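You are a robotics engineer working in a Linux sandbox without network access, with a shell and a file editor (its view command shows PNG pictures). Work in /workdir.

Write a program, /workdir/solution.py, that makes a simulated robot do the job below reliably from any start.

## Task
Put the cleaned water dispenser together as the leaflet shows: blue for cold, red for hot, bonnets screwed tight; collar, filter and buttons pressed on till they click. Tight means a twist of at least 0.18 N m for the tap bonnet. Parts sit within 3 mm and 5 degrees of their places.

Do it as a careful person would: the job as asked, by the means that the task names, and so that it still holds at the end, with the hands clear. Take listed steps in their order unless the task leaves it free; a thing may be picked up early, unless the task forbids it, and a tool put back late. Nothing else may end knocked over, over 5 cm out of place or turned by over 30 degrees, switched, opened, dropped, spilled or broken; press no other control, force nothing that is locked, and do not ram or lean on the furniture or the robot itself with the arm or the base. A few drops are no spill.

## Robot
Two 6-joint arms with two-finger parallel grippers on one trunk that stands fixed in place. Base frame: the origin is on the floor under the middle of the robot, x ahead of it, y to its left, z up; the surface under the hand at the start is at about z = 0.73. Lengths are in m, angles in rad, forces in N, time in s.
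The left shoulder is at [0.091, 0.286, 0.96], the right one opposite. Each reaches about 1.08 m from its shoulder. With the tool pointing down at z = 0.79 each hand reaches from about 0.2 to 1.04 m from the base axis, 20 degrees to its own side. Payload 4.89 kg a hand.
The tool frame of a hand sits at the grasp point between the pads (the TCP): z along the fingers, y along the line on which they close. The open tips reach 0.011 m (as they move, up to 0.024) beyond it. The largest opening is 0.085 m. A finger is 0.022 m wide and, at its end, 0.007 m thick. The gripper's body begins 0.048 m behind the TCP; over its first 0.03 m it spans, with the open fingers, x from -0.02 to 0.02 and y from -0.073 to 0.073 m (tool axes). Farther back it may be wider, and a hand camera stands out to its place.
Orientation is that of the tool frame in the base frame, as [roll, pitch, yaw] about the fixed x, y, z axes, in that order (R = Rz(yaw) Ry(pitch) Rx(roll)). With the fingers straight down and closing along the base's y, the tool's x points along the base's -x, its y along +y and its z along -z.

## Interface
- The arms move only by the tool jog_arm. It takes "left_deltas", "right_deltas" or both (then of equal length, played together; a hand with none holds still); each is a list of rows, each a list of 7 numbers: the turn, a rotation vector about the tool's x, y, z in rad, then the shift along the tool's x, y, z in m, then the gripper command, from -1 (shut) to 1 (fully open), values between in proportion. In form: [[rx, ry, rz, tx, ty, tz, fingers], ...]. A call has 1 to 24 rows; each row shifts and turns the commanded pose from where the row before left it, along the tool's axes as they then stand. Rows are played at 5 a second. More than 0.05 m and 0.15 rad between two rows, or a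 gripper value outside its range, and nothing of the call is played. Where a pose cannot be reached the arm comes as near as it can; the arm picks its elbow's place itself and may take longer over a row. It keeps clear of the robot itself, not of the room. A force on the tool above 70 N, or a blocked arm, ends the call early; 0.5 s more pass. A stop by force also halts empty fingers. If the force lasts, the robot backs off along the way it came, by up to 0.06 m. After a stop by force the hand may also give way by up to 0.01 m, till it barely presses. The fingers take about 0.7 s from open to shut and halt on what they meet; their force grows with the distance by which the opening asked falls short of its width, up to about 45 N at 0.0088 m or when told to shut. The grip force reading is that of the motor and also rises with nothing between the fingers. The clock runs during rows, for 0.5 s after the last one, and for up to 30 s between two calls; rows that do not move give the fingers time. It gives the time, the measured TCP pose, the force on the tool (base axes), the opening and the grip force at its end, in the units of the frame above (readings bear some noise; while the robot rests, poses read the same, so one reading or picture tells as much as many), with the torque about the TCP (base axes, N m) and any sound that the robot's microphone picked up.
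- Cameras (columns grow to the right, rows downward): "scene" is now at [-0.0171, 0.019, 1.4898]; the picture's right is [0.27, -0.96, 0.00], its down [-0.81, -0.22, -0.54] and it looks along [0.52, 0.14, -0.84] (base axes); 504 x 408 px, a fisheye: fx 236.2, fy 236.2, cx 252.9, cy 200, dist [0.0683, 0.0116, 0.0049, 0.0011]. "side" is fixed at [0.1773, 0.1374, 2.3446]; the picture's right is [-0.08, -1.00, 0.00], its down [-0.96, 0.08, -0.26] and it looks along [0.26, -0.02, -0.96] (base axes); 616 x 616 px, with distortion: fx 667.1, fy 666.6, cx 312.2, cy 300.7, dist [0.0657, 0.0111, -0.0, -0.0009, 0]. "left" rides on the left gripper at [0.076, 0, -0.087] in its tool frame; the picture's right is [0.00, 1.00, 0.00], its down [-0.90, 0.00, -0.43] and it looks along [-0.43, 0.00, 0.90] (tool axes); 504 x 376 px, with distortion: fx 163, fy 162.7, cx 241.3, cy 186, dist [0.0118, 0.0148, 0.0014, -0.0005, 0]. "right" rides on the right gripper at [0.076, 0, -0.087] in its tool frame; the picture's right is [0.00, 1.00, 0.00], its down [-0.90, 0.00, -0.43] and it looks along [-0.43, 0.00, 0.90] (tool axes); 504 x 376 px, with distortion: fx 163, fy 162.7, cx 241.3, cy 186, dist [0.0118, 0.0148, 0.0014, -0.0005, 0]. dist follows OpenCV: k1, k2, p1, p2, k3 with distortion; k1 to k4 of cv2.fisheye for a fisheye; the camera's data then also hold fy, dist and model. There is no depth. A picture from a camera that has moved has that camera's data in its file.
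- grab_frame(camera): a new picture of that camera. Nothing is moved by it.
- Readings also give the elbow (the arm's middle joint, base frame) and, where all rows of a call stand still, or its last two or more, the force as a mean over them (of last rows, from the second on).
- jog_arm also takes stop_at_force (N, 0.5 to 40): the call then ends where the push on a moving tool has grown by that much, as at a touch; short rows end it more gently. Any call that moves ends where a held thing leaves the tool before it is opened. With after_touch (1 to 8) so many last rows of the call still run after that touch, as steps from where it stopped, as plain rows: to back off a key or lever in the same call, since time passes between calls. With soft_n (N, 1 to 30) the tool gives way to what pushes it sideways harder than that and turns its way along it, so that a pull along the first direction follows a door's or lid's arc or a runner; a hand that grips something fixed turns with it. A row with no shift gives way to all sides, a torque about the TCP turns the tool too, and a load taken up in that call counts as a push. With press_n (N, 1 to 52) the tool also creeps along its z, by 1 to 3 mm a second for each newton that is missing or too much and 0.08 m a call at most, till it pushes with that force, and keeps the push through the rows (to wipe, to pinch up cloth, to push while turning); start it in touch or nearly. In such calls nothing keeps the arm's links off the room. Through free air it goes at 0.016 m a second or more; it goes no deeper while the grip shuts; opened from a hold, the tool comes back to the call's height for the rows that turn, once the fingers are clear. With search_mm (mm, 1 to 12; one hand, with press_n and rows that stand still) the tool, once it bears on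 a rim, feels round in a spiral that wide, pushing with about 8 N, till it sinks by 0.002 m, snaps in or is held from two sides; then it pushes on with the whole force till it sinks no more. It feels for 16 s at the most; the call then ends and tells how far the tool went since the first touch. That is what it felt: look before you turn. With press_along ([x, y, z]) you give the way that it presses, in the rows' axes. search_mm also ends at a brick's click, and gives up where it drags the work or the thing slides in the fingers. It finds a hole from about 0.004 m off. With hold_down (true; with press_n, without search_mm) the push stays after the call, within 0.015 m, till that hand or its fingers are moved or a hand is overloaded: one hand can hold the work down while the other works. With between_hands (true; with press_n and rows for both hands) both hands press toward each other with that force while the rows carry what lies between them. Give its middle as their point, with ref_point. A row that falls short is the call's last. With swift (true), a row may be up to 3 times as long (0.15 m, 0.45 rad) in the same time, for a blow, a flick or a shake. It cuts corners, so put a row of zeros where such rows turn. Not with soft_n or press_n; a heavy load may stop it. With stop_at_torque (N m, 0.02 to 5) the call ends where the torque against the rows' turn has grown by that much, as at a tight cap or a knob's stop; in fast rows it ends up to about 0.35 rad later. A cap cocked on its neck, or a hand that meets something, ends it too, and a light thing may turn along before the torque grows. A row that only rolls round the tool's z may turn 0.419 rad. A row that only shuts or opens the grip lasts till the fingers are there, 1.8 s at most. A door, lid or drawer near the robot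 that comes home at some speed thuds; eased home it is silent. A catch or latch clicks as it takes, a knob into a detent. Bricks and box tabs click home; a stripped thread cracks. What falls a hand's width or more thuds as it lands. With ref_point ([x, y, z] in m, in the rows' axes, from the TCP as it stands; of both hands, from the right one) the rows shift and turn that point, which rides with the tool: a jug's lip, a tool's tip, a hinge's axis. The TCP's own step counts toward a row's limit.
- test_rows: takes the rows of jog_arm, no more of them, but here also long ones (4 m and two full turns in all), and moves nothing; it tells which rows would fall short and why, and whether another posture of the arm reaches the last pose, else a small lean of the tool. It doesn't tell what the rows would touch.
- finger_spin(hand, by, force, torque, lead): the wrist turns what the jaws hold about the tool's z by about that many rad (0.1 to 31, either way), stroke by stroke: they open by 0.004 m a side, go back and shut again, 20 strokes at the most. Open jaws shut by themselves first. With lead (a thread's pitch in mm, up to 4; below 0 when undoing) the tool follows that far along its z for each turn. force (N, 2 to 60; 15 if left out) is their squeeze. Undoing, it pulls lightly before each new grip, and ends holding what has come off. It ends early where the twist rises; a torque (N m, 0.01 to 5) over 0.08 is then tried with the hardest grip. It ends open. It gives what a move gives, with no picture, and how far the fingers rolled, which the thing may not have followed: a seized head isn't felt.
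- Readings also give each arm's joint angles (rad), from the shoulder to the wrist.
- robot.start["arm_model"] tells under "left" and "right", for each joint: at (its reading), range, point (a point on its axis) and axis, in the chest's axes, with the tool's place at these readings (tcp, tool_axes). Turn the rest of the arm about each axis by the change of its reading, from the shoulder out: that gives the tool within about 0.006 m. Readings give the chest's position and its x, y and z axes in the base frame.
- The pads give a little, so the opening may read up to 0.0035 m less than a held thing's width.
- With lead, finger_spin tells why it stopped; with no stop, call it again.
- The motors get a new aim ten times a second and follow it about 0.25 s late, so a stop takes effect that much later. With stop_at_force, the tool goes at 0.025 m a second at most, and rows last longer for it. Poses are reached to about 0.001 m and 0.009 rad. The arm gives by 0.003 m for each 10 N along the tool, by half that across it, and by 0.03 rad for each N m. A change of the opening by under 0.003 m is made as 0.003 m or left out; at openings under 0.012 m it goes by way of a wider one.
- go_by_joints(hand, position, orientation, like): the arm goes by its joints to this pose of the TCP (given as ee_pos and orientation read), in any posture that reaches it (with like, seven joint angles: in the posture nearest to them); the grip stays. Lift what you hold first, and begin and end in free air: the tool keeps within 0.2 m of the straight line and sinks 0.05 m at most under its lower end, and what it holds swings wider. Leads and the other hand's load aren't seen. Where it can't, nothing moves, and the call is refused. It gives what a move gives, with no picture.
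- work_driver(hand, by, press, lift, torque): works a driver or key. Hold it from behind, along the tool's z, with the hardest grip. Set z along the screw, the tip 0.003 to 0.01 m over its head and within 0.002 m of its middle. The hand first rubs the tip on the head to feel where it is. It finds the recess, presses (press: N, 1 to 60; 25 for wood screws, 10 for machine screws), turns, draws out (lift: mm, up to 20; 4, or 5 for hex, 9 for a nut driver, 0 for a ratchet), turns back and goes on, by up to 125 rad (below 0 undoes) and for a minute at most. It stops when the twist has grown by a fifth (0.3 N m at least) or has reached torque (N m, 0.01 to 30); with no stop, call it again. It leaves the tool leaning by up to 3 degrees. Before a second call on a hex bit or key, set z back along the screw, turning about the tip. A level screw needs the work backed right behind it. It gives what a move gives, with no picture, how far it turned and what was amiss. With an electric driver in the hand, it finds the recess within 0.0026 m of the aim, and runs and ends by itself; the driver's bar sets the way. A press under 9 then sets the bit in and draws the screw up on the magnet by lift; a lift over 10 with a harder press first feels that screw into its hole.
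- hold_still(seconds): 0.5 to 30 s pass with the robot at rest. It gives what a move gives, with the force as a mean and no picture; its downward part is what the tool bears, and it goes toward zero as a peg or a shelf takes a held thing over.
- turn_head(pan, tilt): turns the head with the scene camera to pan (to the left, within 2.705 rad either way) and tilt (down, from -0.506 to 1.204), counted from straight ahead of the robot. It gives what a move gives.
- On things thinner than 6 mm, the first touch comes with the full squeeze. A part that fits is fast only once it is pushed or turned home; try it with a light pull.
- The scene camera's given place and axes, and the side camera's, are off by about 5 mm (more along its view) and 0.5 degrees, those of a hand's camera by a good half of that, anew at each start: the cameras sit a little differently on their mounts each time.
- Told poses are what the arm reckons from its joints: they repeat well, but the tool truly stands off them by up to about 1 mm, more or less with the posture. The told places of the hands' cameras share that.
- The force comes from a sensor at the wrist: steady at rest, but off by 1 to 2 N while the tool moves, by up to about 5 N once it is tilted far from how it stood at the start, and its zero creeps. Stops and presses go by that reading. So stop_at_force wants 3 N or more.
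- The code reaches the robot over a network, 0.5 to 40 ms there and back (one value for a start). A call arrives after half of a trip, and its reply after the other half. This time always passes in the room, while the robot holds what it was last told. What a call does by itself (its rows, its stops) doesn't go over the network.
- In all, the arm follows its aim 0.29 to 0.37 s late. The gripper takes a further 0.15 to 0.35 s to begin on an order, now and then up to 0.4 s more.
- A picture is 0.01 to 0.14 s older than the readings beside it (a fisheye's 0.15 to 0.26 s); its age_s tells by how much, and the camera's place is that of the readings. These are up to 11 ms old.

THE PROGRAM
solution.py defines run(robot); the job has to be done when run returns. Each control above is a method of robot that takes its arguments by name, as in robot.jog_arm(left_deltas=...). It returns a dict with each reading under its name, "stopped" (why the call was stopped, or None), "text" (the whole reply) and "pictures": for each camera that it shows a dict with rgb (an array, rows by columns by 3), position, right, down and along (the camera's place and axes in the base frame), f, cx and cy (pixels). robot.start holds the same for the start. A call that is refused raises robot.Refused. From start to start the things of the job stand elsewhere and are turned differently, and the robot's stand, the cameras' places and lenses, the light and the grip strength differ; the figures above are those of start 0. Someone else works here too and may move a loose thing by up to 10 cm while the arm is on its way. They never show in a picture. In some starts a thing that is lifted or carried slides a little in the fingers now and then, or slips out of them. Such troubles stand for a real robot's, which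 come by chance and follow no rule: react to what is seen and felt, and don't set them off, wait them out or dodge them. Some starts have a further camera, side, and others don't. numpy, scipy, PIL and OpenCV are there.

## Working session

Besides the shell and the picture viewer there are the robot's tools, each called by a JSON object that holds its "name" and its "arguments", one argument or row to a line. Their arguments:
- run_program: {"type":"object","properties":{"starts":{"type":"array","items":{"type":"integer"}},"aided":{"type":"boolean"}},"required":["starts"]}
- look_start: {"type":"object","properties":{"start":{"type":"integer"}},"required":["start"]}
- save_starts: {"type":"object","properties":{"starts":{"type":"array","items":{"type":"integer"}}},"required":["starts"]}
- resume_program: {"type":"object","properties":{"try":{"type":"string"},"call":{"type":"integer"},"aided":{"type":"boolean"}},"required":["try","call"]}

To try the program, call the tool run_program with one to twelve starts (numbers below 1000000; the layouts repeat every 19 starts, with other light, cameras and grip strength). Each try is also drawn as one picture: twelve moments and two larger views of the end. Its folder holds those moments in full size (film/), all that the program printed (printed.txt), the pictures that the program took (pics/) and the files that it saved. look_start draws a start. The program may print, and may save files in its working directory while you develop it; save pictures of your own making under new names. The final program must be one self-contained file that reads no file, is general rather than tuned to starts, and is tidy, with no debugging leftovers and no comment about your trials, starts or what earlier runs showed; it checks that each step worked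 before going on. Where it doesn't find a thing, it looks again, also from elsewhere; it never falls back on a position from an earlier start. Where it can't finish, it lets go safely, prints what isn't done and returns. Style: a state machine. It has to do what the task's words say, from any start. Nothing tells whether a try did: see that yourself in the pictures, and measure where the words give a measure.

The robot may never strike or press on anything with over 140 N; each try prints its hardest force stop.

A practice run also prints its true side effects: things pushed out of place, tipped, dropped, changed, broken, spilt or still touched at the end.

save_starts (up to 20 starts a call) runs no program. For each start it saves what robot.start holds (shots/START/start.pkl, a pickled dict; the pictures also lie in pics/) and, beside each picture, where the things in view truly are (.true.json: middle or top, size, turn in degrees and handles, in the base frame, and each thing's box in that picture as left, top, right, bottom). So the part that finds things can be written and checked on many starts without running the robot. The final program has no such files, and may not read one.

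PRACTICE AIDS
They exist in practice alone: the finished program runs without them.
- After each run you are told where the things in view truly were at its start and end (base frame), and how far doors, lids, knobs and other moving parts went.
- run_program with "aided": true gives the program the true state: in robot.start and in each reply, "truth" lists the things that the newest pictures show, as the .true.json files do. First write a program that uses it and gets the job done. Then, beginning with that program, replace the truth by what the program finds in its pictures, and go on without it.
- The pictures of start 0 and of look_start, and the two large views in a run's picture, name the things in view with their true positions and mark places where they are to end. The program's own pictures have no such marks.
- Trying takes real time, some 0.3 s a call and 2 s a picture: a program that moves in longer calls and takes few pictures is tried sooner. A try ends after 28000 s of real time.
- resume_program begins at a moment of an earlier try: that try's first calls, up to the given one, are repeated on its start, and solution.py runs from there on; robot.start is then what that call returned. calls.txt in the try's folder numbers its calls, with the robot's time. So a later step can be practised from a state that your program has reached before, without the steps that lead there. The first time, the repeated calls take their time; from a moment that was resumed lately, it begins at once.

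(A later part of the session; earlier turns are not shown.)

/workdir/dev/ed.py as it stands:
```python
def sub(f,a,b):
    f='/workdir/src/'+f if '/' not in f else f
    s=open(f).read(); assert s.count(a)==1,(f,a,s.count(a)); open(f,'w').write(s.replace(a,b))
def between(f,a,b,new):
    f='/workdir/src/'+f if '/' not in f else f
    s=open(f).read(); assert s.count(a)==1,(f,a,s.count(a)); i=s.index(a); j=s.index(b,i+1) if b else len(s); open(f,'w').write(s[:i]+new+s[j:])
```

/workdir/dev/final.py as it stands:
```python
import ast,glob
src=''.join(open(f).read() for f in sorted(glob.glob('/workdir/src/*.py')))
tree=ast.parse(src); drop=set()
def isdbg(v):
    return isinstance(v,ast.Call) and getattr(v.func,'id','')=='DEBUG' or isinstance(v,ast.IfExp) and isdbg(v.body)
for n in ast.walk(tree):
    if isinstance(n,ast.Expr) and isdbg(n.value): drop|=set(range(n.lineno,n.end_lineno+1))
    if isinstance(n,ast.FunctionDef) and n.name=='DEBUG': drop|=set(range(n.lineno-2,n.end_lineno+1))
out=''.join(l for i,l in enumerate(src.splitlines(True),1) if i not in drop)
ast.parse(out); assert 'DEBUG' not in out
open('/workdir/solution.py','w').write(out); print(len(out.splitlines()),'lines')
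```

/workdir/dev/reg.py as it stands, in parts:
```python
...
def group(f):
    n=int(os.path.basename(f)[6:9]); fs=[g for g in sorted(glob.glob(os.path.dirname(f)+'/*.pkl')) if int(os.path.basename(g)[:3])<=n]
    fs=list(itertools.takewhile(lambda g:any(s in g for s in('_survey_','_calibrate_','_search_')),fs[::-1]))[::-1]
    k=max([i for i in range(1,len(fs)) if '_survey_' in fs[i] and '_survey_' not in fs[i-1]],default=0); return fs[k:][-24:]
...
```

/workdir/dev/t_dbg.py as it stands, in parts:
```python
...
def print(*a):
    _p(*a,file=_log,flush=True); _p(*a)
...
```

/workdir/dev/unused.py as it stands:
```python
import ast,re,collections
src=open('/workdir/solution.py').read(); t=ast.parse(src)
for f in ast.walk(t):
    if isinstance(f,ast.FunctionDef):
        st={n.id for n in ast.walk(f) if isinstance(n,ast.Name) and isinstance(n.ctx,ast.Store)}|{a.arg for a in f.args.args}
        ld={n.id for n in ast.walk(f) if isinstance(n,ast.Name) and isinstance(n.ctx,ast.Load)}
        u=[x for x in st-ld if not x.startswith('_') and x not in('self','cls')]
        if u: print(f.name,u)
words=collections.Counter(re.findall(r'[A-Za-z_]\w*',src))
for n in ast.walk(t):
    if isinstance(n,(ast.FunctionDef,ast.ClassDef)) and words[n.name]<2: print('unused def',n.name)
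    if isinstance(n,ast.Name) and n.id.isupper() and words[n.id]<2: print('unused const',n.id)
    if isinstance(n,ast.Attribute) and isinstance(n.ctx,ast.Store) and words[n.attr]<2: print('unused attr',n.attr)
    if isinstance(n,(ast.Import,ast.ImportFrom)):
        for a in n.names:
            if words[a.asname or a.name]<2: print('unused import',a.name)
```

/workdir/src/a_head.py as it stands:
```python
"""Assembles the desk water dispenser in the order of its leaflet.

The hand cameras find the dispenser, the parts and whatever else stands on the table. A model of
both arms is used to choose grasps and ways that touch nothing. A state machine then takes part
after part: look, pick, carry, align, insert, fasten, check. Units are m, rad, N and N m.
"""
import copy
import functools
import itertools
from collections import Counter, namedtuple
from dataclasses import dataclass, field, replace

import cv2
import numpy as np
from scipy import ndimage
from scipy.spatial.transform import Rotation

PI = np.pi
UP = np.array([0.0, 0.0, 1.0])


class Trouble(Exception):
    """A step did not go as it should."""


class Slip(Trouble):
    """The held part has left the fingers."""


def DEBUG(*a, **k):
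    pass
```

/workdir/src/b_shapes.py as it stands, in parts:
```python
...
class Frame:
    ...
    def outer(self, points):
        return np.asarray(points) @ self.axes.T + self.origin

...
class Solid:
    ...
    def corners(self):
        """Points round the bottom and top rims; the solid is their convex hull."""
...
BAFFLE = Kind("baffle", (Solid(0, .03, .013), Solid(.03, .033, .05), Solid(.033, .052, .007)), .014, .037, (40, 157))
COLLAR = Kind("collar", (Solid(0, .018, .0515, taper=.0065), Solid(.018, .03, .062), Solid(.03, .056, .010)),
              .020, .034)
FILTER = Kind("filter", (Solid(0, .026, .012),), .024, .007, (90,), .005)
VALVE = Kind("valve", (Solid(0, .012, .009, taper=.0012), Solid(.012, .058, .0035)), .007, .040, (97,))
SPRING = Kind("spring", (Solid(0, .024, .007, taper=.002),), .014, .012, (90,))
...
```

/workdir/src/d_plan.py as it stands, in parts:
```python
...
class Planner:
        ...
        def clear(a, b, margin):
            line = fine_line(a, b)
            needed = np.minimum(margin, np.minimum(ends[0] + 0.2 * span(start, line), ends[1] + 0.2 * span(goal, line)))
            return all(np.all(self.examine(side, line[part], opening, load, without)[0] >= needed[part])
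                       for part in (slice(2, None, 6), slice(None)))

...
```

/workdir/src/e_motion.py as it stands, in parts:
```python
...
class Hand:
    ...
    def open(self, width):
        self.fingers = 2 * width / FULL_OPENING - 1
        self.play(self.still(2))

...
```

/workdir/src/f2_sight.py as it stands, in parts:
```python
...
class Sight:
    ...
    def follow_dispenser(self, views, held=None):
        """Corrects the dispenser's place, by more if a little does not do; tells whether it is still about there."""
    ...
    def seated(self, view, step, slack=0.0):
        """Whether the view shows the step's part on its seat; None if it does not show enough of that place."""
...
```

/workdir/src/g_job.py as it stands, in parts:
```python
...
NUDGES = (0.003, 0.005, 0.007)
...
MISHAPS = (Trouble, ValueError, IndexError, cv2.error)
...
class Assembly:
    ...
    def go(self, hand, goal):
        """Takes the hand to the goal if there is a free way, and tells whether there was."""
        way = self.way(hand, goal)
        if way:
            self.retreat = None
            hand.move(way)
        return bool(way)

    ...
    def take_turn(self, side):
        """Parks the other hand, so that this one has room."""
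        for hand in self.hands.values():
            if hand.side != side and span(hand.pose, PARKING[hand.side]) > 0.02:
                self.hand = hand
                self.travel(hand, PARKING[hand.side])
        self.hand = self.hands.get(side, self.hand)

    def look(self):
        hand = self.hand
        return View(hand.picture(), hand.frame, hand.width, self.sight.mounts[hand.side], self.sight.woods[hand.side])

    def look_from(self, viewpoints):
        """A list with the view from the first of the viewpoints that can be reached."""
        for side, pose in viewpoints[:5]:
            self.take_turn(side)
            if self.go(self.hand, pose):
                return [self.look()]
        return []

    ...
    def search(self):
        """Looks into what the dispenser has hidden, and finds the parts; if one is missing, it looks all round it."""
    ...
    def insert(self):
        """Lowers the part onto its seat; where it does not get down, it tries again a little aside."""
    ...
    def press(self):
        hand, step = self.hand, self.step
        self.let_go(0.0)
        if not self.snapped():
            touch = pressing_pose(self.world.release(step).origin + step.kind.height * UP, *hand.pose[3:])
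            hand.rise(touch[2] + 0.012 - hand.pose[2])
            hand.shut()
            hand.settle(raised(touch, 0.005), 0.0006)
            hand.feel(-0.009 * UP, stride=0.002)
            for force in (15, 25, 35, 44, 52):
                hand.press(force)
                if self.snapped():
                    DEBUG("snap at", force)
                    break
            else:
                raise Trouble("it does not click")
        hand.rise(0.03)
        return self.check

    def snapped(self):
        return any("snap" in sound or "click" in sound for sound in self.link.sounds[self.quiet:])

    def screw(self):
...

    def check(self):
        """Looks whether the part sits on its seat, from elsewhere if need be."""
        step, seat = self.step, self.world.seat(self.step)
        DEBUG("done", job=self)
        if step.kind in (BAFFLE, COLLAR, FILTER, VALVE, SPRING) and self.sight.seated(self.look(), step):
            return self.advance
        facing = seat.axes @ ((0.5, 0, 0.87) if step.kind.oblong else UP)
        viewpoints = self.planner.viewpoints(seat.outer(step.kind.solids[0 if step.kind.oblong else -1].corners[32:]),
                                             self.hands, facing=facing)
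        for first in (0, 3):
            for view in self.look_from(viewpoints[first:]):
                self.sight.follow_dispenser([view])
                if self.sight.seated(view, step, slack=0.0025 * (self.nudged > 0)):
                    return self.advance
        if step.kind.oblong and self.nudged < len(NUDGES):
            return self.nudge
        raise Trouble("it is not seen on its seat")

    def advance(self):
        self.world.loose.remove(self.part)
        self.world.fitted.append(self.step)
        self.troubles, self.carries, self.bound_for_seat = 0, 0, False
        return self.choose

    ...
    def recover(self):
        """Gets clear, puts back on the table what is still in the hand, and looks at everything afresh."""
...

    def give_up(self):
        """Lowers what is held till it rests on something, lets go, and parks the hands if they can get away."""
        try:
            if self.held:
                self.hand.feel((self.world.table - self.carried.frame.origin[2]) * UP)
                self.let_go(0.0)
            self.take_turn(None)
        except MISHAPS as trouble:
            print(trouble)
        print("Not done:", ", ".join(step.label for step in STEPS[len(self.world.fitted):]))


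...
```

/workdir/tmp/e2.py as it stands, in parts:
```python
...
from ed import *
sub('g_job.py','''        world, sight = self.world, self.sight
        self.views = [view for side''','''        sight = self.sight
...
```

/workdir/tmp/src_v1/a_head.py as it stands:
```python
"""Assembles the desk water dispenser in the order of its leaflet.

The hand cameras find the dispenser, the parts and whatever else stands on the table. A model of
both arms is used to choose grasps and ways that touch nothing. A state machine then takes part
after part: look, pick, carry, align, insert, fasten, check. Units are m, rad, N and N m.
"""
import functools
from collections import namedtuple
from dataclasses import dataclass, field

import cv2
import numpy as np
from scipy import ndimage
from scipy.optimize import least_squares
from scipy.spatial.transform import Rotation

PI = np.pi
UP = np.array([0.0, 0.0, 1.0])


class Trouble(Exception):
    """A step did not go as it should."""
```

View /workdir/tmp/a.png

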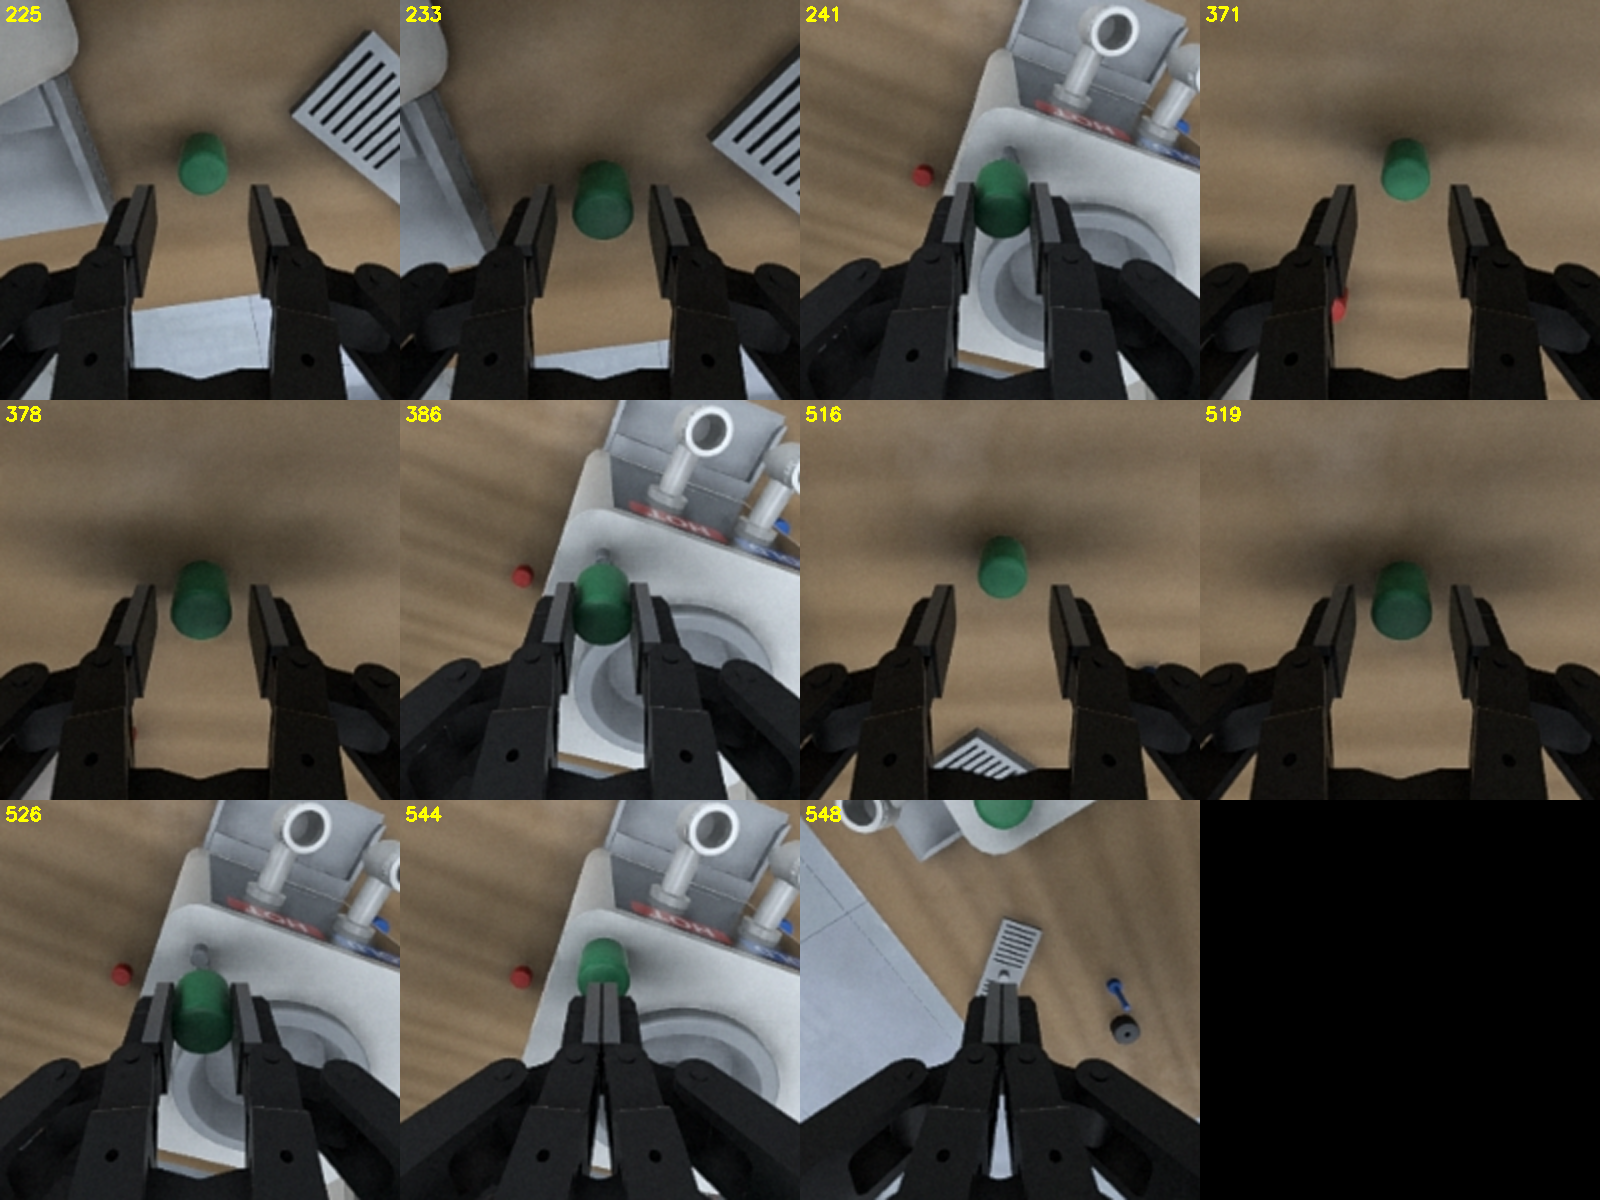

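```bash
cd /workdir; python - <<'E'
import glob,re,numpy as np
for f in sorted(glob.glob('logs/02[567]*')):
    L=open(f).read().splitlines(); held=None; lab=''
    for i,l in enumerate(L):
        m=re.match(r'^([a-z ]+) t \d+ cpu',l)
        if m: lab=m.group(1)+' '+' '.join(l.split('lean')[1].split()[:2])
        m=re.search(r'(held|aligned) true-believed \(tool\) \[(.*?)\] tilt (\S+)',l)
        if m:
            v=np.array(m.group(2).split(),float)
            if m.group(1)=='held': held=v
            elif held is not None and (np.linalg.norm(v-held)>2.2 or float(m.group(3))>2):
                nxt=[x.strip()[:40] for x in L[i+1:i+60]]
                k=next((j for j,x in enumerate(nxt) if x.startswith('DONE') or ': ' in x and not x.startswith('search')),None)
                print(f[5:-4],lab,held,v,'tilt',m.group(3),'| asides',sum(x.startswith('aside') for x in nxt[:k]),nxt[k] if k is not None else None)
E
```

```text
025_start118 collar 0 0 [-2.  -0.7 -0. ] [-2.2  1.5  0. ] tilt 0 | asides 0 DONE [ 0.  0. -0.] tilt 0 ['heard: snap'
025_start118 cold valve 20 20 [-1.8 -0.5 -0.6] [-1.1  1.6 -0.7] tilt 0 | asides 0 DONE [1. 0. 0.] tilt 0 []
025_start118 hot spring 10 10 [-1.8 -1.4 -0.3] [-1.8  1.  -0.5] tilt 0 | asides 0 DONE [0. 1. 0.] tilt 0 []
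025_start118 cold bonnet -20 -20 [-3.6  0.4  1.3] [-1.4 -1.1  0.7] tilt 0 | asides 0 cold bonnet: the bonnet jams before it i
025_start118 hot button 10 10 [-1.2 -1.1 -0.2] [-0.4  1.4 -0.7] tilt 1 | asides 0 DONE [ 0.6 -0.8  0. ] tilt 0 ['heard: sn
025_start134 grille -45 -45 [-0.6  1.1 -0.1] [1.4 0.8 3.1] tilt 3 | asides 0 DONE [ 0.  -2.  -0.5] tilt 0 []
025_start140 filter 10 10 [0.7 0.4 0.1] [0.8 0.4 1. ] tilt 3 | asides 0 DONE [-0. -0. -0.] tilt 0 ['heard: snap'
025_start140 hot spring 0 0 [ 0.5  0.3 -0. ] [-0.2  0.3 -0.4] tilt 180 | asides 0 DONE [ 0. -0.  0.] tilt 180 []
025_start140 drip pan -40 -40 [-1.2  0.3  1. ] [1.5 0.3 3. ] tilt 4 | asides 0 drip pan: it does not find the rail
025_start143 hot bonnet 0 0 [0.8 0.4 0. ] [ 0.2 -0.3 -0.8] tilt 180 | asides 6 hot bonnet: it stops 31 mm too high
025_start147 drip pan -40 -40 [ 0.2 -0.7 -0.1] [2.5 0.9 1.8] tilt 4 | asides 0 drip pan: it does not go down between th
026_start154 grille 55 55 [0.8 0.6 0.3] [-2.3  7.5  2.9] tilt 4 | asides 0 DONE [-1.9  2.3 -0.5] tilt 0 []
026_start156 baffle 10 10 [-0.2 -1.2 -0. ] [-0.6  1.3 -0.3] tilt 0 | asides 2 DONE [-1.  0.  0.] tilt 0 []
026_start159 cold bonnet 0 0 [1.  0.3 0. ] [ 0.9 -0.3 -2.9] tilt 0 | asides 0 DONE [-1.  -1.   0.5] tilt 0 []
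027_start175 baffle 10 10 [-0.4  1.5 -0.1] [-1.1 -1.1 -0.8] tilt 0 | asides 0 DONE [ 0. -1.  0.] tilt 0 []
```

```bash
cd /workdir; rm -rf runs/030_start176/pics; cat > tmp/e3.py <<'E'
import sys; sys.path.insert(0,'dev')
from ed import *
between('g_job.py','''    def check(self):''','''    def advance(self):''','''    def seen_on_seat(self):
        """Goes to look whether the part is on its seat, and from elsewhere if need be."""
        step, seat = self.step, self.world.seat(self.step)
        facing = seat.axes @ ((0.5, 0, 0.87) if step.kind.oblong else UP)
        viewpoints = self.planner.viewpoints(seat.outer(step.kind.solids[0 if step.kind.oblong else -1].corners[32:]),
                                             self.hands, facing=facing)
        for first in (0, 3):
            for view in self.look_from(viewpoints[first:]):
                self.sight.follow_dispenser([view])
                if self.sight.seated(view, step, slack=0.0025 * (self.nudged > 0)):
                    return True
        return False

    def check(self):
        """The next step begins only when the part has been seen on its seat."""
        step = self.step
        DEBUG("done", job=self)
        under_hand = step.kind in (BAFFLE, COLLAR, FILTER, VALVE, SPRING)
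        if under_hand and self.sight.seated(self.look(), step) or self.seen_on_seat():
            return self.advance
        if step.kind.oblong and self.nudged < len(NUDGES):
            return self.nudge
        raise Trouble("it is not seen on its seat")

''')
sub('g_job.py','''            return self.check
        self.take_turn(plan.side)
''','''            return self.check
        if not self.seen_on_seat():
            raise Trouble("the part is neither on the table nor on its seat")
        self.take_turn(plan.side)
''')
between('g_job.py','''    def give_up(self):''','''        try:''','''    def give_up(self):
        """Gets clear. What cannot be put back on the table is lowered till it rests on something, and let go."""
        with contextlib.suppress(*MISHAPS):
            self.recover()
''')
sub('a_head.py','import copy\n','import contextlib\nimport copy\n')
E
python tmp/e3.py; python dev/final.py; python dev/unused.py; cat dev/t_inj.py; tail -45 src/g_job.py
```

```text
2049 lines
unused def __matmul__

# ---- practice only: provoke falls to exercise the recovery
_rng=np.random.default_rng(int(_time.time()*1000)%2**31); INJ=dict(done=set(),blind=False)
FLIP=[]; DROP=[]; TAB=@FLIP@
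_run2=run
def run(robot):
    b=[t['centre'] for t in robot.start['truth'] if 'baffle' in t['name']]
    for xy,(f,d) in TAB.items():
        if b and length(np.array(b[0][:2])-xy)<.004: FLIP[:]=f; DROP[:]=d
    log('INJ',FLIP,DROP); _run2(robot)
_choose=Assembly.choose
def choose(self):
    lab=self.step.label
    if lab in FLIP and lab not in INJ['done']:
        INJ['done'].add(lab); INJ['blind']=True; log('INJ flip',lab)
        for p in self.world.loose:
            if p.kind is self.step.kind and p.colour==self.step.colour: p.swap_ends()
    if INJ['blind'] and self.part and self.part.kind is self.step.kind and self.plan.spot and self.plan.spot.tilt<.1 and self.part.frame.tilt<.1:
        INJ['blind']=False; log('INJ flipped')
        for p in self.world.loose:
            if p.kind is self.step.kind and p.frame.tilt>3: p.swap_ends(); p.frame.origin[0]+=0
    return _choose(self)
Assembly.choose=choose
_ff=Sight.find_foot
def find_foot(self,view,part):
    if not INJ['blind']: _ff(self,view,part)
Sight.find_foot=find_foot
_carry=Assembly.carry
def carry(self):
    lab=self.step.label
    if lab in DROP and lab not in INJ['done']:
        INJ['done'].add(lab); h=self.hand; p=h.pose; p[4]+=_rng.choice([-1,1])*_rng.uniform(.1,.6)*(abs(p[4])<.5); p[2]+=_rng.uniform(0,.04)
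        self.go(h,p); log('INJ drop',lab,'from',round(self.carried.frame.origin[2]-.73,3)); w=h.width; h.open(min(w+.012,.085)); h.play(h.still(5)); h.shut(); raise Slip('dropped on purpose')
    return _carry(self)
Assembly.carry=carry
            raise Trouble(f"the {hand.side} hand is hemmed in")
        self.take_turn(hand.side)
        for hand in self.hands.values():
            hand.open(FULL_OPENING)
        return self.survey

    def resume(self):
        """The part was on its way to its seat and is not on the table, so the step goes on at the seat."""
        step, plan = self.step, self.plan
        self.part = Part(step.kind, step.colour, self.world.release(step))
        self.world.loose.append(self.part)
        self.nudged = min(self.nudged, 1)
        if step.fastening == "rest":
            self.part.frame = self.world.seat(step)
            return self.check
        if not self.seen_on_seat():
            raise Trouble("the part is neither on the table nor on its seat")
        self.take_turn(plan.side)
        self.hand.open(leaving_width(plan.grasp))
        place = holding_poses(self.part.frame.origin, plan.place[3] - plan.grasp.yaw, plan.grasp)
        self.travel(self.hand, raised(place, standoff(step)))
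        self.retreat = self.hand.pose
        if self.hand.feel(-standoff(step) * UP):
            raise Trouble("the fingers met something")
        self.hand.shut()
        self.check_grip()
        self.held = self.hand.frame.inverse() @ self.part.frame
        return getattr(self, step.fastening)

    def give_up(self):
        """Gets clear. What cannot be put back on the table is lowered till it rests on something, and let go."""
        with contextlib.suppress(*MISHAPS):
            self.recover()
        try:
            if self.held:
                self.hand.feel((self.world.table - self.carried.frame.origin[2]) * UP)
                self.let_go(0.0)
            self.take_turn(None)
        except MISHAPS as trouble:
            print(trouble)
        print("Not done:", ", ".join(step.label for step in STEPS[len(self.world.fitted):]))


def run(robot):
    Assembly(robot).run()
```

{"name": "run_program", "arguments": {
  "starts": [184,188,189,190,191,192,193,194,195,196,197,198],
  "aided": false
}}

```text
start 184: the program ran to its end; ended at 2405 s after 1175 calls; force stops 0; side effects: none; picture: runs/031_start184/film.png
truly, at the start (base frame, m): tank baffle middle [0.81, -0.297, 0.756], turned -29.0 degrees; tap valve middle [0.719, 0.245, 0.759], turned -164.0 degrees; tap spring middle [0.926, -0.299, 0.742], turned 134.0 degrees; tap valve middle [0.581, 0.007, 0.759], turned 135.0 degrees; tap spring middle [0.713, -0.294, 0.742], turned -79.0 degrees; drip pan middle [0.807, -0.154, 0.742], turned 157.0 degrees; drip grille middle [0.844, 0.389, 0.741], turned 97.0 degrees; bottle collar middle [0.623, 0.368, 0.758], turned 57.0 degrees; air filter middle [0.601, 0.134, 0.743], turned -136.0 degrees; tap bonnet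 middle [0.92, 0.253, 0.74], turned -110.0 degrees; tap button middle [0.921, -0.221, 0.738], turned 129.0 degrees; tap bonnet middle [0.965, 0.086, 0.74], turned 57.0 degrees; tap button middle [0.797, 0.267, 0.738], turned 159.0 degrees; leaflet middle [0.488, -0.239, 0.863], turned 89.0 degrees; desk water dispenser middle [0.78, 0.05, 0.837], turned 90.0 degrees; pack of surface wipes middle [0.4, 0.53, 0.756], turned 98.0 degrees
truly, at the end (base frame, m): tank baffle middle [0.734, 0.051, 0.886], turned 133.0 degrees; tap valve middle [0.88, 0.016, 0.891], turned -110.0 degrees; tap spring middle [0.879, 0.086, 0.888], turned -94.0 degrees; tap valve middle [0.88, 0.085, 0.891], turned -127.0 degrees; tap spring middle [0.88, 0.016, 0.888], turned 95.0 degrees; drip pan middle [0.879, 0.051, 0.746], turned -90.0 degrees; drip grille middle [0.879, 0.05, 0.76], turned 90.0 degrees; bottle collar middle [0.733, 0.05, 0.945], turned -96.0 degrees; air filter middle [0.805, 0.122, 0.948], turned 91.0 degrees; tap bonnet middle [0.88, 0.016, 0.895], turned -114.0 degrees; tap button middle [0.88, 0.016, 0.919], turned 37.0 degrees; tap bonnet middle [0.88, 0.086, 0.895], turned -28.0 degrees; tap button middle [0.88, 0.085, 0.919], turned -5.0 degrees
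collar: it slipped out of the fingers
cold valve: it slipped out of the fingers
cold valve: it slipped out of the fingers
cold valve: it slipped out of the fingers
cold valve: it slipped out of the fingers
drip pan: it slipped out of the fingers
The dispenser is put together.

start 188: the program ran to its end; ended at 1281 s after 562 calls; force stops 0; side effects: none; picture: runs/031_start188/film.png
truly, at the start (base frame, m): tank baffle middle [0.672, 0.421, 0.756], turned 130.0 degrees; tap valve middle [0.738, -0.1, 0.759], turned -105.0 degrees; tap spring middle [0.639, 0.244, 0.742], turned 42.0 degrees; tap valve middle [0.58, 0.152, 0.759], turned -125.0 degrees; tap spring middle [0.731, 0.229, 0.742], turned -53.0 degrees; drip pan middle [0.457, 0.225, 0.742], turned -118.0 degrees; drip grille middle [0.528, -0.396, 0.741], turned -179.0 degrees; bottle collar middle [0.704, -0.359, 0.758], turned -97.0 degrees; air filter middle [0.456, -0.321, 0.743], turned -90.0 degrees; tap bonnet middle [0.459, -0.188, 0.74], turned -82.0 degrees; tap button middle [0.764, 0.083, 0.738], turned 165.0 degrees; tap bonnet middle [0.382, -0.172, 0.74], turned 169.0 degrees; tap button middle [0.411, -0.374, 0.738], turned 33.0 degrees; desk water dispenser middle [0.57, 0.0, 0.837], turned -90.0 degrees; leaflet middle [0.905, 0.337, 0.863], turned -88.0 degrees
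truly, at the end (base frame, m): tank baffle middle [0.616, 0.0, 0.886], turned 134.0 degrees; tap valve middle [0.469, 0.037, 0.891], turned 109.0 degrees; tap valve middle [0.469, -0.033, 0.891], turned -42.0 degrees; tap spring middle [0.469, -0.034, 0.888], turned -41.0 degrees; drip pan middle [0.469, 0.0, 0.746], turned 90.0 degrees; drip grille middle [0.47, 0.0, 0.76], turned 90.0 degrees; bottle collar middle [0.616, 0.0, 0.945], turned -98.0 degrees; air filter middle [0.543, -0.071, 0.948], turned -89.0 degrees; tap bonnet middle [0.468, -0.034, 0.895], turned -72.0 degrees; tap button middle [0.469, 0.037, 0.919], turned 94.0 degrees; tap bonnet middle [0.469, 0.036, 0.895], turned 177.0 degrees; tap button middle [0.469, -0.033, 0.919], turned 36.0 degrees
The dispenser is put together.

start 189: the program ran to its end; ended at 1286 s after 588 calls; force stops 0; side effects: none; picture: runs/031_start189/film.png
truly, at the start (base frame, m): tank baffle middle [0.79, 0.225, 0.756], turned 97.0 degrees; tap valve middle [0.859, 0.058, 0.759], turned -34.0 degrees; tap spring middle [0.517, 0.093, 0.742], turned -92.0 degrees; tap valve middle [0.686, 0.202, 0.759], turned 145.0 degrees; tap spring middle [0.589, 0.184, 0.742], turned -7.0 degrees; drip pan middle [0.508, 0.327, 0.742], turned -87.0 degrees; drip grille middle [0.549, -0.324, 0.741], turned 105.0 degrees; bottle collar middle [0.767, -0.408, 0.758], turned 75.0 degrees; air filter middle [0.881, -0.101, 0.743], turned -88.0 degrees; tap bonnet middle [0.689, -0.265, 0.74], turned 161.0 degrees; tap button middle [0.689, 0.262, 0.738], turned -166.0 degrees; tap bonnet middle [0.641, -0.379, 0.74], turned 91.0 degrees; tap button middle [0.62, -0.196, 0.738], turned -89.0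 degrees; desk water dispenser middle [0.67, -0.05, 0.837], turned -90.0 degrees
truly, at the end (base frame, m): tank baffle middle [0.717, -0.05, 0.886], turned 106.0 degrees; tap valve middle [0.569, -0.016, 0.891], turned -8.0 degrees; tap spring middle [0.57, -0.086, 0.888], turned -96.0 degrees; tap valve middle [0.57, -0.086, 0.891], turned 142.0 degrees; tap spring middle [0.57, -0.016, 0.888], turned 5.0 degrees; drip pan middle [0.571, -0.05, 0.746], turned 90.0 degrees; drip grille middle [0.572, -0.051, 0.76], turned -90.0 degrees; bottle collar middle [0.717, -0.05, 0.945], turned 73.0 degrees; air filter middle [0.645, -0.122, 0.948], turned -9.0 degrees; tap bonnet middle [0.57, -0.016, 0.895], turned 180.0 degrees; tap button middle [0.569, -0.016, 0.919], turned -166.0 degrees; tap bonnet middle [0.57, -0.086, 0.895], turned 117.0 degrees; tap button middle [0.57, -0.086, 0.919], turned -34.0 degrees
The dispenser is put together.

start 190: the program ran to its end; ended at 1383 s after 648 calls; force stops 0; side effects: none; picture: runs/031_start190/film.png
truly, at the start (base frame, m): tank baffle middle [0.589, 0.503, 0.756], turned -92.0 degrees; tap valve middle [0.462, -0.051, 0.759], turned -124.0 degrees; tap spring middle [0.688, 0.382, 0.742], turned 71.0 degrees; tap valve middle [0.48, 0.249, 0.759], turned 142.0 degrees; tap spring middle [0.615, 0.375, 0.742], turned 70.0 degrees; drip pan middle [0.427, 0.364, 0.742], turned -94.0 degrees; drip grille middle [0.54, -0.372, 0.741], turned 39.0 degrees; bottle collar middle [0.637, -0.22, 0.758], turned -178.0 degrees; air filter middle [0.676, -0.083, 0.743], turned -122.0 degrees; tap bonnet middle [0.784, -0.002, 0.74], turned 23.0 degrees; tap button middle [0.673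, 0.274, 0.738], turned 87.0 degrees; tap bonnet middle [0.561, -0.059, 0.74], turned -161.0 degrees; tap button middle [0.47, -0.174, 0.738], turned -146.0 degrees; desk water dispenser middle [0.57, 0.1, 0.837], turned -90.0 degrees
truly, at the end (base frame, m): tank baffle middle [0.617, 0.1, 0.886], turned -93.0 degrees; tap valve middle [0.468, 0.134, 0.891], turned -116.0 degrees; tap spring middle [0.469, 0.133, 0.888], turned 68.0 degrees; tap valve middle [0.469, 0.064, 0.891], turned 141.0 degrees; tap spring middle [0.47, 0.064, 0.888], turned 73.0 degrees; drip pan middle [0.47, 0.098, 0.746], turned 90.0 degrees; drip grille middle [0.471, 0.099, 0.76], turned 90.0 degrees; bottle collar middle [0.616, 0.1, 0.945], turned -173.0 degrees; air filter middle [0.544, 0.027, 0.948], turned -156.0 degrees; tap bonnet middle [0.469, 0.134, 0.895], turned 14.0 degrees; tap button middle [0.468, 0.134, 0.919], turned 133.0 degrees; tap bonnet middle [0.469, 0.064, 0.895], turned 159.0 degrees; tap button middle [0.469, 0.064, 0.919], turned -144.0 degrees
baffle: the part is no longer where it was
The dispenser is put together.

start 191: the program ran to its end; ended at 1492 s after 704 calls; force stops 0; side effects: none; picture: runs/031_start191/film.png
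truly, at the start (base frame, m): tank baffle middle [0.64, 0.402, 0.756], turned -85.0 degrees; tap valve middle [0.716, -0.095, 0.759], turned -179.0 degrees; tap spring middle [0.456, 0.172, 0.742], turned 43.0 degrees; tap valve middle [0.695, 0.291, 0.759], turned 50.0 degrees; tap spring middle [0.503, 0.309, 0.742], turned -146.0 degrees; drip pan middle [0.441, 0.432, 0.742], turned 77.0 degrees; drip grille middle [0.518, -0.363, 0.741], turned 90.0 degrees; bottle collar middle [0.725, -0.255, 0.758], turned -42.0 degrees; air filter middle [0.395, -0.225, 0.743], turned -59.0 degrees; tap bonnet middle [0.587, -0.225, 0.74], turned 149.0 degrees; tap button middle [0.39, 0.201, 0.738], turned -162.0 degrees; tap bonnet middle [0.448, -0.117, 0.74], turned -106.0 degrees; tap button middle [0.698, 0.205, 0.738], turned 22.0 degrees; leaflet middle [0.844, 0.389, 0.863], turned -85.0 degrees; desk water dispenser middle [0.57, 0.05, 0.837], turned -90.0 degrees
truly, at the end (base frame, m): tank baffle middle [0.617, 0.05, 0.886], turned -82.0 degrees; tap valve middle [0.47, 0.085, 0.891], turned -57.0 degrees; tap spring middle [0.47, 0.015, 0.888], turned 7.0 degrees; tap valve middle [0.47, 0.015, 0.891], turned 74.0 degrees; tap spring middle [0.469, 0.085, 0.888], turned -146.0 degrees; drip pan middle [0.471, 0.051, 0.746], turned -90.0 degrees; drip grille middle [0.47, 0.052, 0.76], turned 90.0 degrees; bottle collar middle [0.617, 0.05, 0.945], turned -41.0 degrees; air filter middle [0.545, -0.022, 0.948], turned -63.0 degrees; tap bonnet middle [0.47, 0.085, 0.895], turned 168.0 degrees; tap button middle [0.47, 0.085, 0.919], turned -157.0 degrees; tap bonnet middle [0.47, 0.015, 0.895], turned -88.0 degrees; tap button middle [0.47, 0.015,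 0.919], turned -109.0 degrees
cold bonnet: the part is no longer where it was
drip pan: it does not find the rail
The dispenser is put together.

start 192: the program ran to its end; ended at 1719 s after 813 calls; force stops 0; side effects: none; picture: runs/031_start192/film.png
truly, at the start (base frame, m): tank baffle middle [0.51, 0.276, 0.756], turned 11.0 degrees; tap valve middle [0.599, -0.203, 0.759], turned -41.0 degrees; tap spring middle [0.285, 0.007, 0.742], turned 79.0 degrees; tap valve middle [0.445, 0.158, 0.759], turned -127.0 degrees; tap spring middle [0.337, 0.126, 0.742], turned 90.0 degrees; drip pan middle [0.361, 0.379, 0.742], turned -180.0 degrees; drip grille middle [0.366, -0.252, 0.741], turned -97.0 degrees; bottle collar middle [0.502, -0.328, 0.758], turned -99.0 degrees; air filter middle [0.268, -0.149, 0.743], turned -13.0 degrees; tap bonnet middle [0.452, -0.154, 0.74], turned 24.0 degrees; tap button middle [0.382, 0.167, 0.738], turned 48.0 degrees; tap bonnet middle [0.354, -0.365, 0.74], turned 23.0 degrees; tap button middle [0.345, -0.134, 0.738], turned 169.0 degrees; desk water dispenser middle [0.47, 0.0, 0.837], turned -90.0 degrees; leaflet middle [0.805, 0.269, 0.863], turned -85.0 degrees
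truly, at the end (base frame, m): tank baffle middle [0.517, -0.001, 0.886], turned 11.0 degrees; tap valve middle [0.37, 0.035, 0.891], turned -40.0 degrees; tap spring middle [0.37, 0.034, 0.888], turned 13.0 degrees; tap valve middle [0.37, -0.036, 0.891], turned -162.0 degrees; tap spring middle [0.371, -0.036, 0.888], turned 101.0 degrees; drip pan middle [0.37, -0.002, 0.746], turned -90.0 degrees; drip grille middle [0.37, -0.003, 0.76], turned 90.0 degrees; bottle collar middle [0.516, 0.0, 0.945], turned -107.0 degrees; air filter middle [0.445, -0.073, 0.948], turned -18.0 degrees; tap bonnet middle [0.369, -0.036, 0.895], turned -84.0 degrees; tap button middle [0.37, 0.035, 0.919], turned 57.0 degrees; tap bonnet middle [0.369, 0.034, 0.895], turned -15.0 degrees; tap button middle [0.37, -0.036, 0.919], turned -156.0 degrees
collar: it slipped out of the fingers
drip pan: it does not find the rail
drip pan: it slipped out of the fingers
The dispenser is put together.

start 193: the program ran to its end; ended at 2270 s after 1101 calls; force stops 0; side effects: none; picture: runs/031_start193/film.png
truly, at the start (base frame, m): tank baffle middle [0.709, -0.302, 0.756], turned 6.0 degrees; tap valve middle [0.704, -0.2, 0.759], turned -69.0 degrees; tap spring middle [0.888, -0.293, 0.742], turned 136.0 degrees; tap valve middle [0.647, -0.194, 0.759], turned 77.0 degrees; tap spring middle [0.946, -0.217, 0.742], turned -4.0 degrees; drip pan middle [0.841, -0.471, 0.742], turned 109.0 degrees; drip grille middle [0.887, 0.299, 0.741], turned -16.0 degrees; bottle collar middle [0.706, 0.318, 0.758], turned 168.0 degrees; air filter middle [0.643, 0.184, 0.743], turned -125.0 degrees; tap bonnet middle [0.905, 0.158, 0.74], turned -35.0 degrees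; tap button middle [0.843, -0.237, 0.738], turned -111.0 degrees; tap bonnet middle [0.806, 0.116, 0.74], turned -97.0 degrees; tap button middle [0.86, 0.081, 0.738], turned 117.0 degrees; leaflet middle [0.472, -0.341, 0.863], turned 102.0 degrees; desk water dispenser middle [0.78, -0.05, 0.837], turned 90.0 degrees; pack of surface wipes middle [0.4, 0.43, 0.756], turned 98.0 degrees
truly, at the end (base frame, m): tank baffle middle [0.734, -0.05, 0.886], turned 167.0 degrees; tap valve middle [0.881, -0.085, 0.891], turned 118.0 degrees; tap spring middle [0.882, -0.086, 0.888], turned 11.0 degrees; tap valve middle [0.88, -0.016, 0.891], turned -86.0 degrees; tap spring middle [0.881, -0.017, 0.888], turned -140.0 degrees; drip pan middle [0.883, -0.051, 0.746], turned 90.0 degrees; drip grille middle [0.884, -0.051, 0.76], turned 90.0 degrees; bottle collar middle [0.733, -0.05, 0.945], turned -5.0 degrees; air filter middle [0.805, 0.022, 0.948], turned 76.0 degrees; tap bonnet middle [0.88, -0.085, 0.895], turned -21.0 degrees; tap button middle [0.881, -0.085, 0.919], turned 57.0 degrees; tap bonnet middle [0.88, -0.015, 0.895], turned 64.0 degrees; tap button middle [0.88, -0.016, 0.919], turned -168.0 degrees; leaflet middle [0.472, -0.341, 0.863], turned 102.0 degrees
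hot spring: it slipped out of the fingers
hot spring: it slipped out of the fingers
cold button: it slipped out of the fingers
drip pan: it slipped out of the fingers
grille: it slipped out of the fingers
The dispenser is put together.

start 194: the program ran to its end; ended at 1646 s after 848 calls; force stops 0; side effects: wd valve1 on the floor; picture: runs/031_start194/film.png
truly, at the start (base frame, m): tank baffle middle [0.774, -0.162, 0.756], turned 42.0 degrees; tap valve middle [0.889, 0.44, 0.759], turned 113.0 degrees; tap spring middle [0.637, 0.004, 0.742], turned 97.0 degrees; tap valve middle [0.912, -0.16, 0.759], turned -158.0 degrees; tap spring middle [0.995, -0.044, 0.742], turned -156.0 degrees; drip pan middle [0.834, -0.331, 0.742], turned -175.0 degrees; drip grille middle [0.922, 0.292, 0.741], turned 88.0 degrees; bottle collar middle [0.663, 0.491, 0.758], turned -9.0 degrees; air filter middle [1.008, 0.142, 0.743], turned 34.0 degrees; tap bonnet middle [0.709, 0.241, 0.74], turned -129.0 degrees; tap button middle [0.948, -0.028, 0.738], turned -170.0 degrees; tap bonnet middle [0.745, 0.31, 0.74], turned -27.0 degrees; tap button middle [0.543, 0.285, 0.738], turned -26.0 degrees; leaflet middle [0.484, -0.243, 0.863], turned 85.0 degrees
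truly, at the end (base frame, m): tank baffle middle [0.783, 0.101, 0.886], turned -151.0 degrees; tap valve middle [0.93, 0.064, 0.891], turned 21.0 degrees; tap spring middle [0.637, 0.004, 0.742], turned 97.0 degrees; tap valve middle [1.205, 0.159, 0.007], turned 119.0 degrees; tap spring middle [0.995, -0.044, 0.742], turned -156.0 degrees; drip pan middle [0.834, -0.331, 0.742], turned -175.0 degrees; drip grille middle [0.922, 0.292, 0.741], turned 88.0 degrees; bottle collar middle [0.783, 0.1, 0.945], turned -151.0 degrees; air filter middle [0.855, 0.172, 0.948], turned 52.0 degrees; tap bonnet middle [0.709, 0.241, 0.74], turned -129.0 degrees; tap button middle [0.948, -0.028, 0.738], turned -170.0 degrees; tap bonnet middle [0.745, 0.31, 0.74], turned -27.0 degrees; tap button middle [0.543, 0.285, 0.738], turned -26.0 degrees; leaflet middle [0.484, -0.243, 0.863], turned 85.0 degrees
hot valve: it slipped out of the fingers
hot valve: it is not seen on its seat
hot valve: it is not seen on its seat
hot valve: it is not seen on its seat
hot valve: it is not seen on its seat
hot valve: it is not seen on its seat
hot valve: it is not seen on its seat
hot valve: it is not seen on its seat
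hot valve: it is not seen on its seat
Not done: hot valve, cold spring, hot spring, cold bonnet, hot bonnet, cold button, hot button, drip pan, grille

start 195: the program ran to its end; ended at 1498 s after 663 calls; force stops 0; side effects: none; picture: runs/031_start195/film.png
truly, at the start (base frame, m): tank baffle middle [0.639, -0.42, 0.756], turned -153.0 degrees; tap valve middle [0.743, 0.238, 0.759], turned 63.0 degrees; tap spring middle [0.763, -0.336, 0.742], turned -177.0 degrees; tap valve middle [0.631, -0.327, 0.759], turned 97.0 degrees; tap spring middle [0.666, -0.558, 0.742], turned 77.0 degrees; drip pan middle [0.832, -0.474, 0.742], turned -121.0 degrees; drip grille middle [0.858, 0.15, 0.741], turned -139.0 degrees; bottle collar middle [0.62, 0.166, 0.758], turned 59.0 degrees; air filter middle [0.836, 0.038, 0.743], turned 124.0 degrees; tap bonnet middle [0.757, 0.31, 0.74], turned -113.0 degrees; tap button middle [0.763, -0.235, 0.738], turned -125.0 degrees; tap bonnet middle [0.575, 0.317, 0.74], turned -102.0 degrees; tap button middle [0.601, 0.025, 0.738], turned 93.0 degrees; leaflet middle [0.409, -0.428, 0.863], turned 84.0 degrees; desk water dispenser middle [0.73, -0.1, 0.837], turned 90.0 degrees; pack of surface wipes middle [0.35, 0.38, 0.756], turned 98.0 degrees
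truly, at the end (base frame, m): tank baffle middle [0.683, -0.099, 0.886], turned -3.0 degrees; tap valve middle [0.83, -0.135, 0.891], turned -179.0 degrees; tap spring middle [0.831, -0.135, 0.888], turned -30.0 degrees; tap valve middle [0.83, -0.065, 0.891], turned -99.0 degrees; tap spring middle [0.831, -0.065, 0.888], turned -134.0 degrees; drip pan middle [0.829, -0.101, 0.746], turned 90.0 degrees; drip grille middle [0.83, -0.102, 0.76], turned -90.0 degrees; bottle collar middle [0.683, -0.1, 0.945], turned -111.0 degrees; air filter middle [0.755, -0.028, 0.948], turned -19.0 degrees; tap bonnet middle [0.83, -0.065, 0.895], turned -117.0 degrees; tap button middle [0.83, -0.135, 0.919], turned -93.0 degrees; tap bonnet middle [0.83, -0.135, 0.895], turned -78.0 degrees; tap button middle [0.83, -0.065, 0.919], turned -138.0 degrees; leaflet middle [0.409, -0.428, 0.863], turned 84.0 degrees
The dispenser is put together.

start 196: the program ran to its end; ended at 1857 s after 992 calls; force stops 0; side effects: none; picture: runs/031_start196/film.png
truly, at the start (base frame, m): tank baffle middle [0.611, 0.275, 0.756], turned -43.0 degrees; tap valve middle [0.669, -0.323, 0.759], turned -69.0 degrees; tap spring middle [0.717, 0.184, 0.742], turned -153.0 degrees; tap valve middle [0.419, 0.151, 0.759], turned -85.0 degrees; tap spring middle [0.645, 0.105, 0.742], turned 54.0 degrees; drip pan middle [0.494, 0.109, 0.742], turned -75.0 degrees; drip grille middle [0.56, -0.292, 0.741], turned -66.0 degrees; bottle collar middle [0.779, -0.466, 0.758], turned -87.0 degrees; air filter middle [0.403, -0.377, 0.743], turned -118.0 degrees; tap bonnet middle [0.748, -0.248, 0.74], turned -22.0 degrees; tap button middle [0.387, 0.013, 0.738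], turned 53.0 degrees; tap bonnet middle [0.466, -0.238, 0.74], turned 142.0 degrees; tap button middle [0.365, -0.119, 0.738], turned 107.0 degrees; desk water dispenser middle [0.57, -0.1, 0.837], turned -90.0 degrees
truly, at the end (base frame, m): tank baffle middle [0.616, -0.099, 0.886], turned -42.0 degrees; tap valve middle [0.469, -0.064, 0.891], turned -71.0 degrees; tap spring middle [0.469, -0.133, 0.888], turned -170.0 degrees; tap valve middle [0.469, -0.134, 0.891], turned -84.0 degrees; tap spring middle [0.469, -0.065, 0.888], turned 53.0 degrees; drip pan middle [0.494, 0.109, 0.742], turned -75.0 degrees; drip grille middle [0.56, -0.292, 0.741], turned -66.0 degrees; bottle collar middle [0.616, -0.1, 0.945], turned -85.0 degrees; air filter middle [0.544, -0.171, 0.948], turned -128.0 degrees; tap bonnet middle [0.47, -0.064, 0.896], turned 37.0 degrees; tap button middle [0.387, 0.013, 0.738], turned 53.0 degrees; tap bonnet middle [0.466, -0.238, 0.74], turned 142.0 degrees; tap button middle [0.365, -0.119, 0.738], turned 107.0 degrees
cold bonnet: the bonnet jams before it is down
cold bonnet: the part is neither on the table nor on its seat
cold bonnet: the part is neither on the table nor on its seat
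cold bonnet: the part is neither on the table nor on its seat
cold bonnet: the part is neither on the table nor on its seat
cold bonnet: the part is neither on the table nor on its seat
cold bonnet: the part is neither on the table nor on its seat
cold bonnet: the part is neither on the table nor on its seat
cold bonnet: the part is neither on the table nor on its seat
Not done: cold bonnet, hot bonnet, cold button, hot button, drip pan, grille

start 197: the program ran to its end; ended at 1637 s after 778 calls; force stops 0; side effects: none; picture: runs/031_start197/film.png
truly, at the start (base frame, m): tank baffle middle [0.66, 0.293, 0.756], turned 148.0 degrees; tap valve middle [0.426, 0.194, 0.759], turned 152.0 degrees; tap spring middle [0.576, 0.153, 0.742], turned -45.0 degrees; tap valve middle [0.53, 0.404, 0.759], turned 135.0 degrees; tap spring middle [0.441, 0.141, 0.742], turned -76.0 degrees; drip pan middle [0.506, 0.188, 0.742], turned -90.0 degrees; drip grille middle [0.433, -0.216, 0.741], turned 77.0 degrees; bottle collar middle [0.584, -0.24, 0.758], turned -155.0 degrees; tap bonnet middle [0.385, -0.021, 0.74], turned -36.0 degrees; tap button middle [0.394, 0.101, 0.738], turned -153.0 degrees; tap bonnet middle [0.452, -0.419, 0.74], turned -38.0 degrees; tap button middle [0.661, 0.171, 0.738], turned -141.0 degrees; desk water dispenser middle [0.57, 0.0, 0.837], turned -90.0 degrees
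truly, at the end (base frame, m): tank baffle middle [0.616, -0.001, 0.886], turned 148.0 degrees; tap valve middle [0.47, 0.034, 0.891], turned 165.0 degrees; tap spring middle [0.47, -0.035, 0.888], turned 6.0 degrees; tap valve middle [0.469, -0.035, 0.891], turned 135.0 degrees; tap spring middle [0.47, 0.035, 0.888], turned -73.0 degrees; drip pan middle [0.47, -0.001, 0.746], turned 90.0 degrees; drip grille middle [0.469, -0.002, 0.76], turned -90.0 degrees; bottle collar middle [0.616, -0.001, 0.945], turned -161.0 degrees; air filter middle [0.544, -0.072, 0.948], turned 76.0 degrees; tap bonnet middle [0.469, 0.035, 0.895], turned -87.0 degrees; tap button middle [0.47, 0.034, 0.919], turned -161.0 degrees; tap bonnet middle [0.469, -0.035, 0.895], turned -26.0 degrees; tap button middle [0.469, -0.035, 0.919], turned -105.0 degrees
baffle: the part is no longer where it was
drip pan: it slipped out of the fingers
drip pan: it slipped out of the fingers
The dispenser is put together.

start 198: the program ran to its end; ended at 1488 s after 664 calls; force stops 0; side effects: none; picture: runs/031_start198/film.png
truly, at the start (base frame, m): tank baffle middle [0.635, 0.306, 0.756], turned -86.0 degrees; tap valve middle [0.586, -0.057, 0.759], turned 42.0 degrees; tap spring middle [0.746, 0.122, 0.742], turned -148.0 degrees; tap valve middle [0.545, 0.361, 0.759], turned 152.0 degrees; tap spring middle [0.497, 0.271, 0.742], turned 110.0 degrees; drip pan middle [0.442, 0.49, 0.742], turned -106.0 degrees; drip grille middle [0.418, -0.148, 0.741], turned -97.0 degrees; bottle collar middle [0.75, -0.183, 0.758], turned -91.0 degrees; air filter middle [0.561, -0.263, 0.743], turned 21.0 degrees; tap bonnet middle [0.593, -0.11, 0.74],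 turned 174.0 degrees; tap button middle [0.446, 0.281, 0.738], turned -171.0 degrees; tap bonnet middle [0.496, -0.197, 0.74], turned -40.0 degrees; tap button middle [0.417, -0.299, 0.738], turned 22.0 degrees; desk water dispenser middle [0.57, 0.1, 0.837], turned -90.0 degrees
truly, at the end (base frame, m): tank baffle middle [0.618, 0.1, 0.886], turned -82.0 degrees; tap valve middle [0.469, 0.134, 0.891], turned 4.0 degrees; tap spring middle [0.469, 0.063, 0.888], turned 11.0 degrees; tap valve middle [0.47, 0.064, 0.891], turned 149.0 degrees; tap spring middle [0.468, 0.133, 0.888], turned 119.0 degrees; drip pan middle [0.471, 0.098, 0.746], turned 90.0 degrees; drip grille middle [0.471, 0.097, 0.76], turned 90.0 degrees; bottle collar middle [0.617, 0.1, 0.945], turned -89.0 degrees; air filter middle [0.545, 0.027, 0.948], turned 19.0 degrees; tap bonnet middle [0.47, 0.134, 0.895], turned -178.0 degrees; tap button middle [0.469, 0.134, 0.919], turned -166.0 degrees; tap bonnet middle [0.47, 0.064, 0.895], turned -28.0 degrees; tap button middle [0.47, 0.064, 0.919], turned 19.0 degrees
The dispenser is put together.
```

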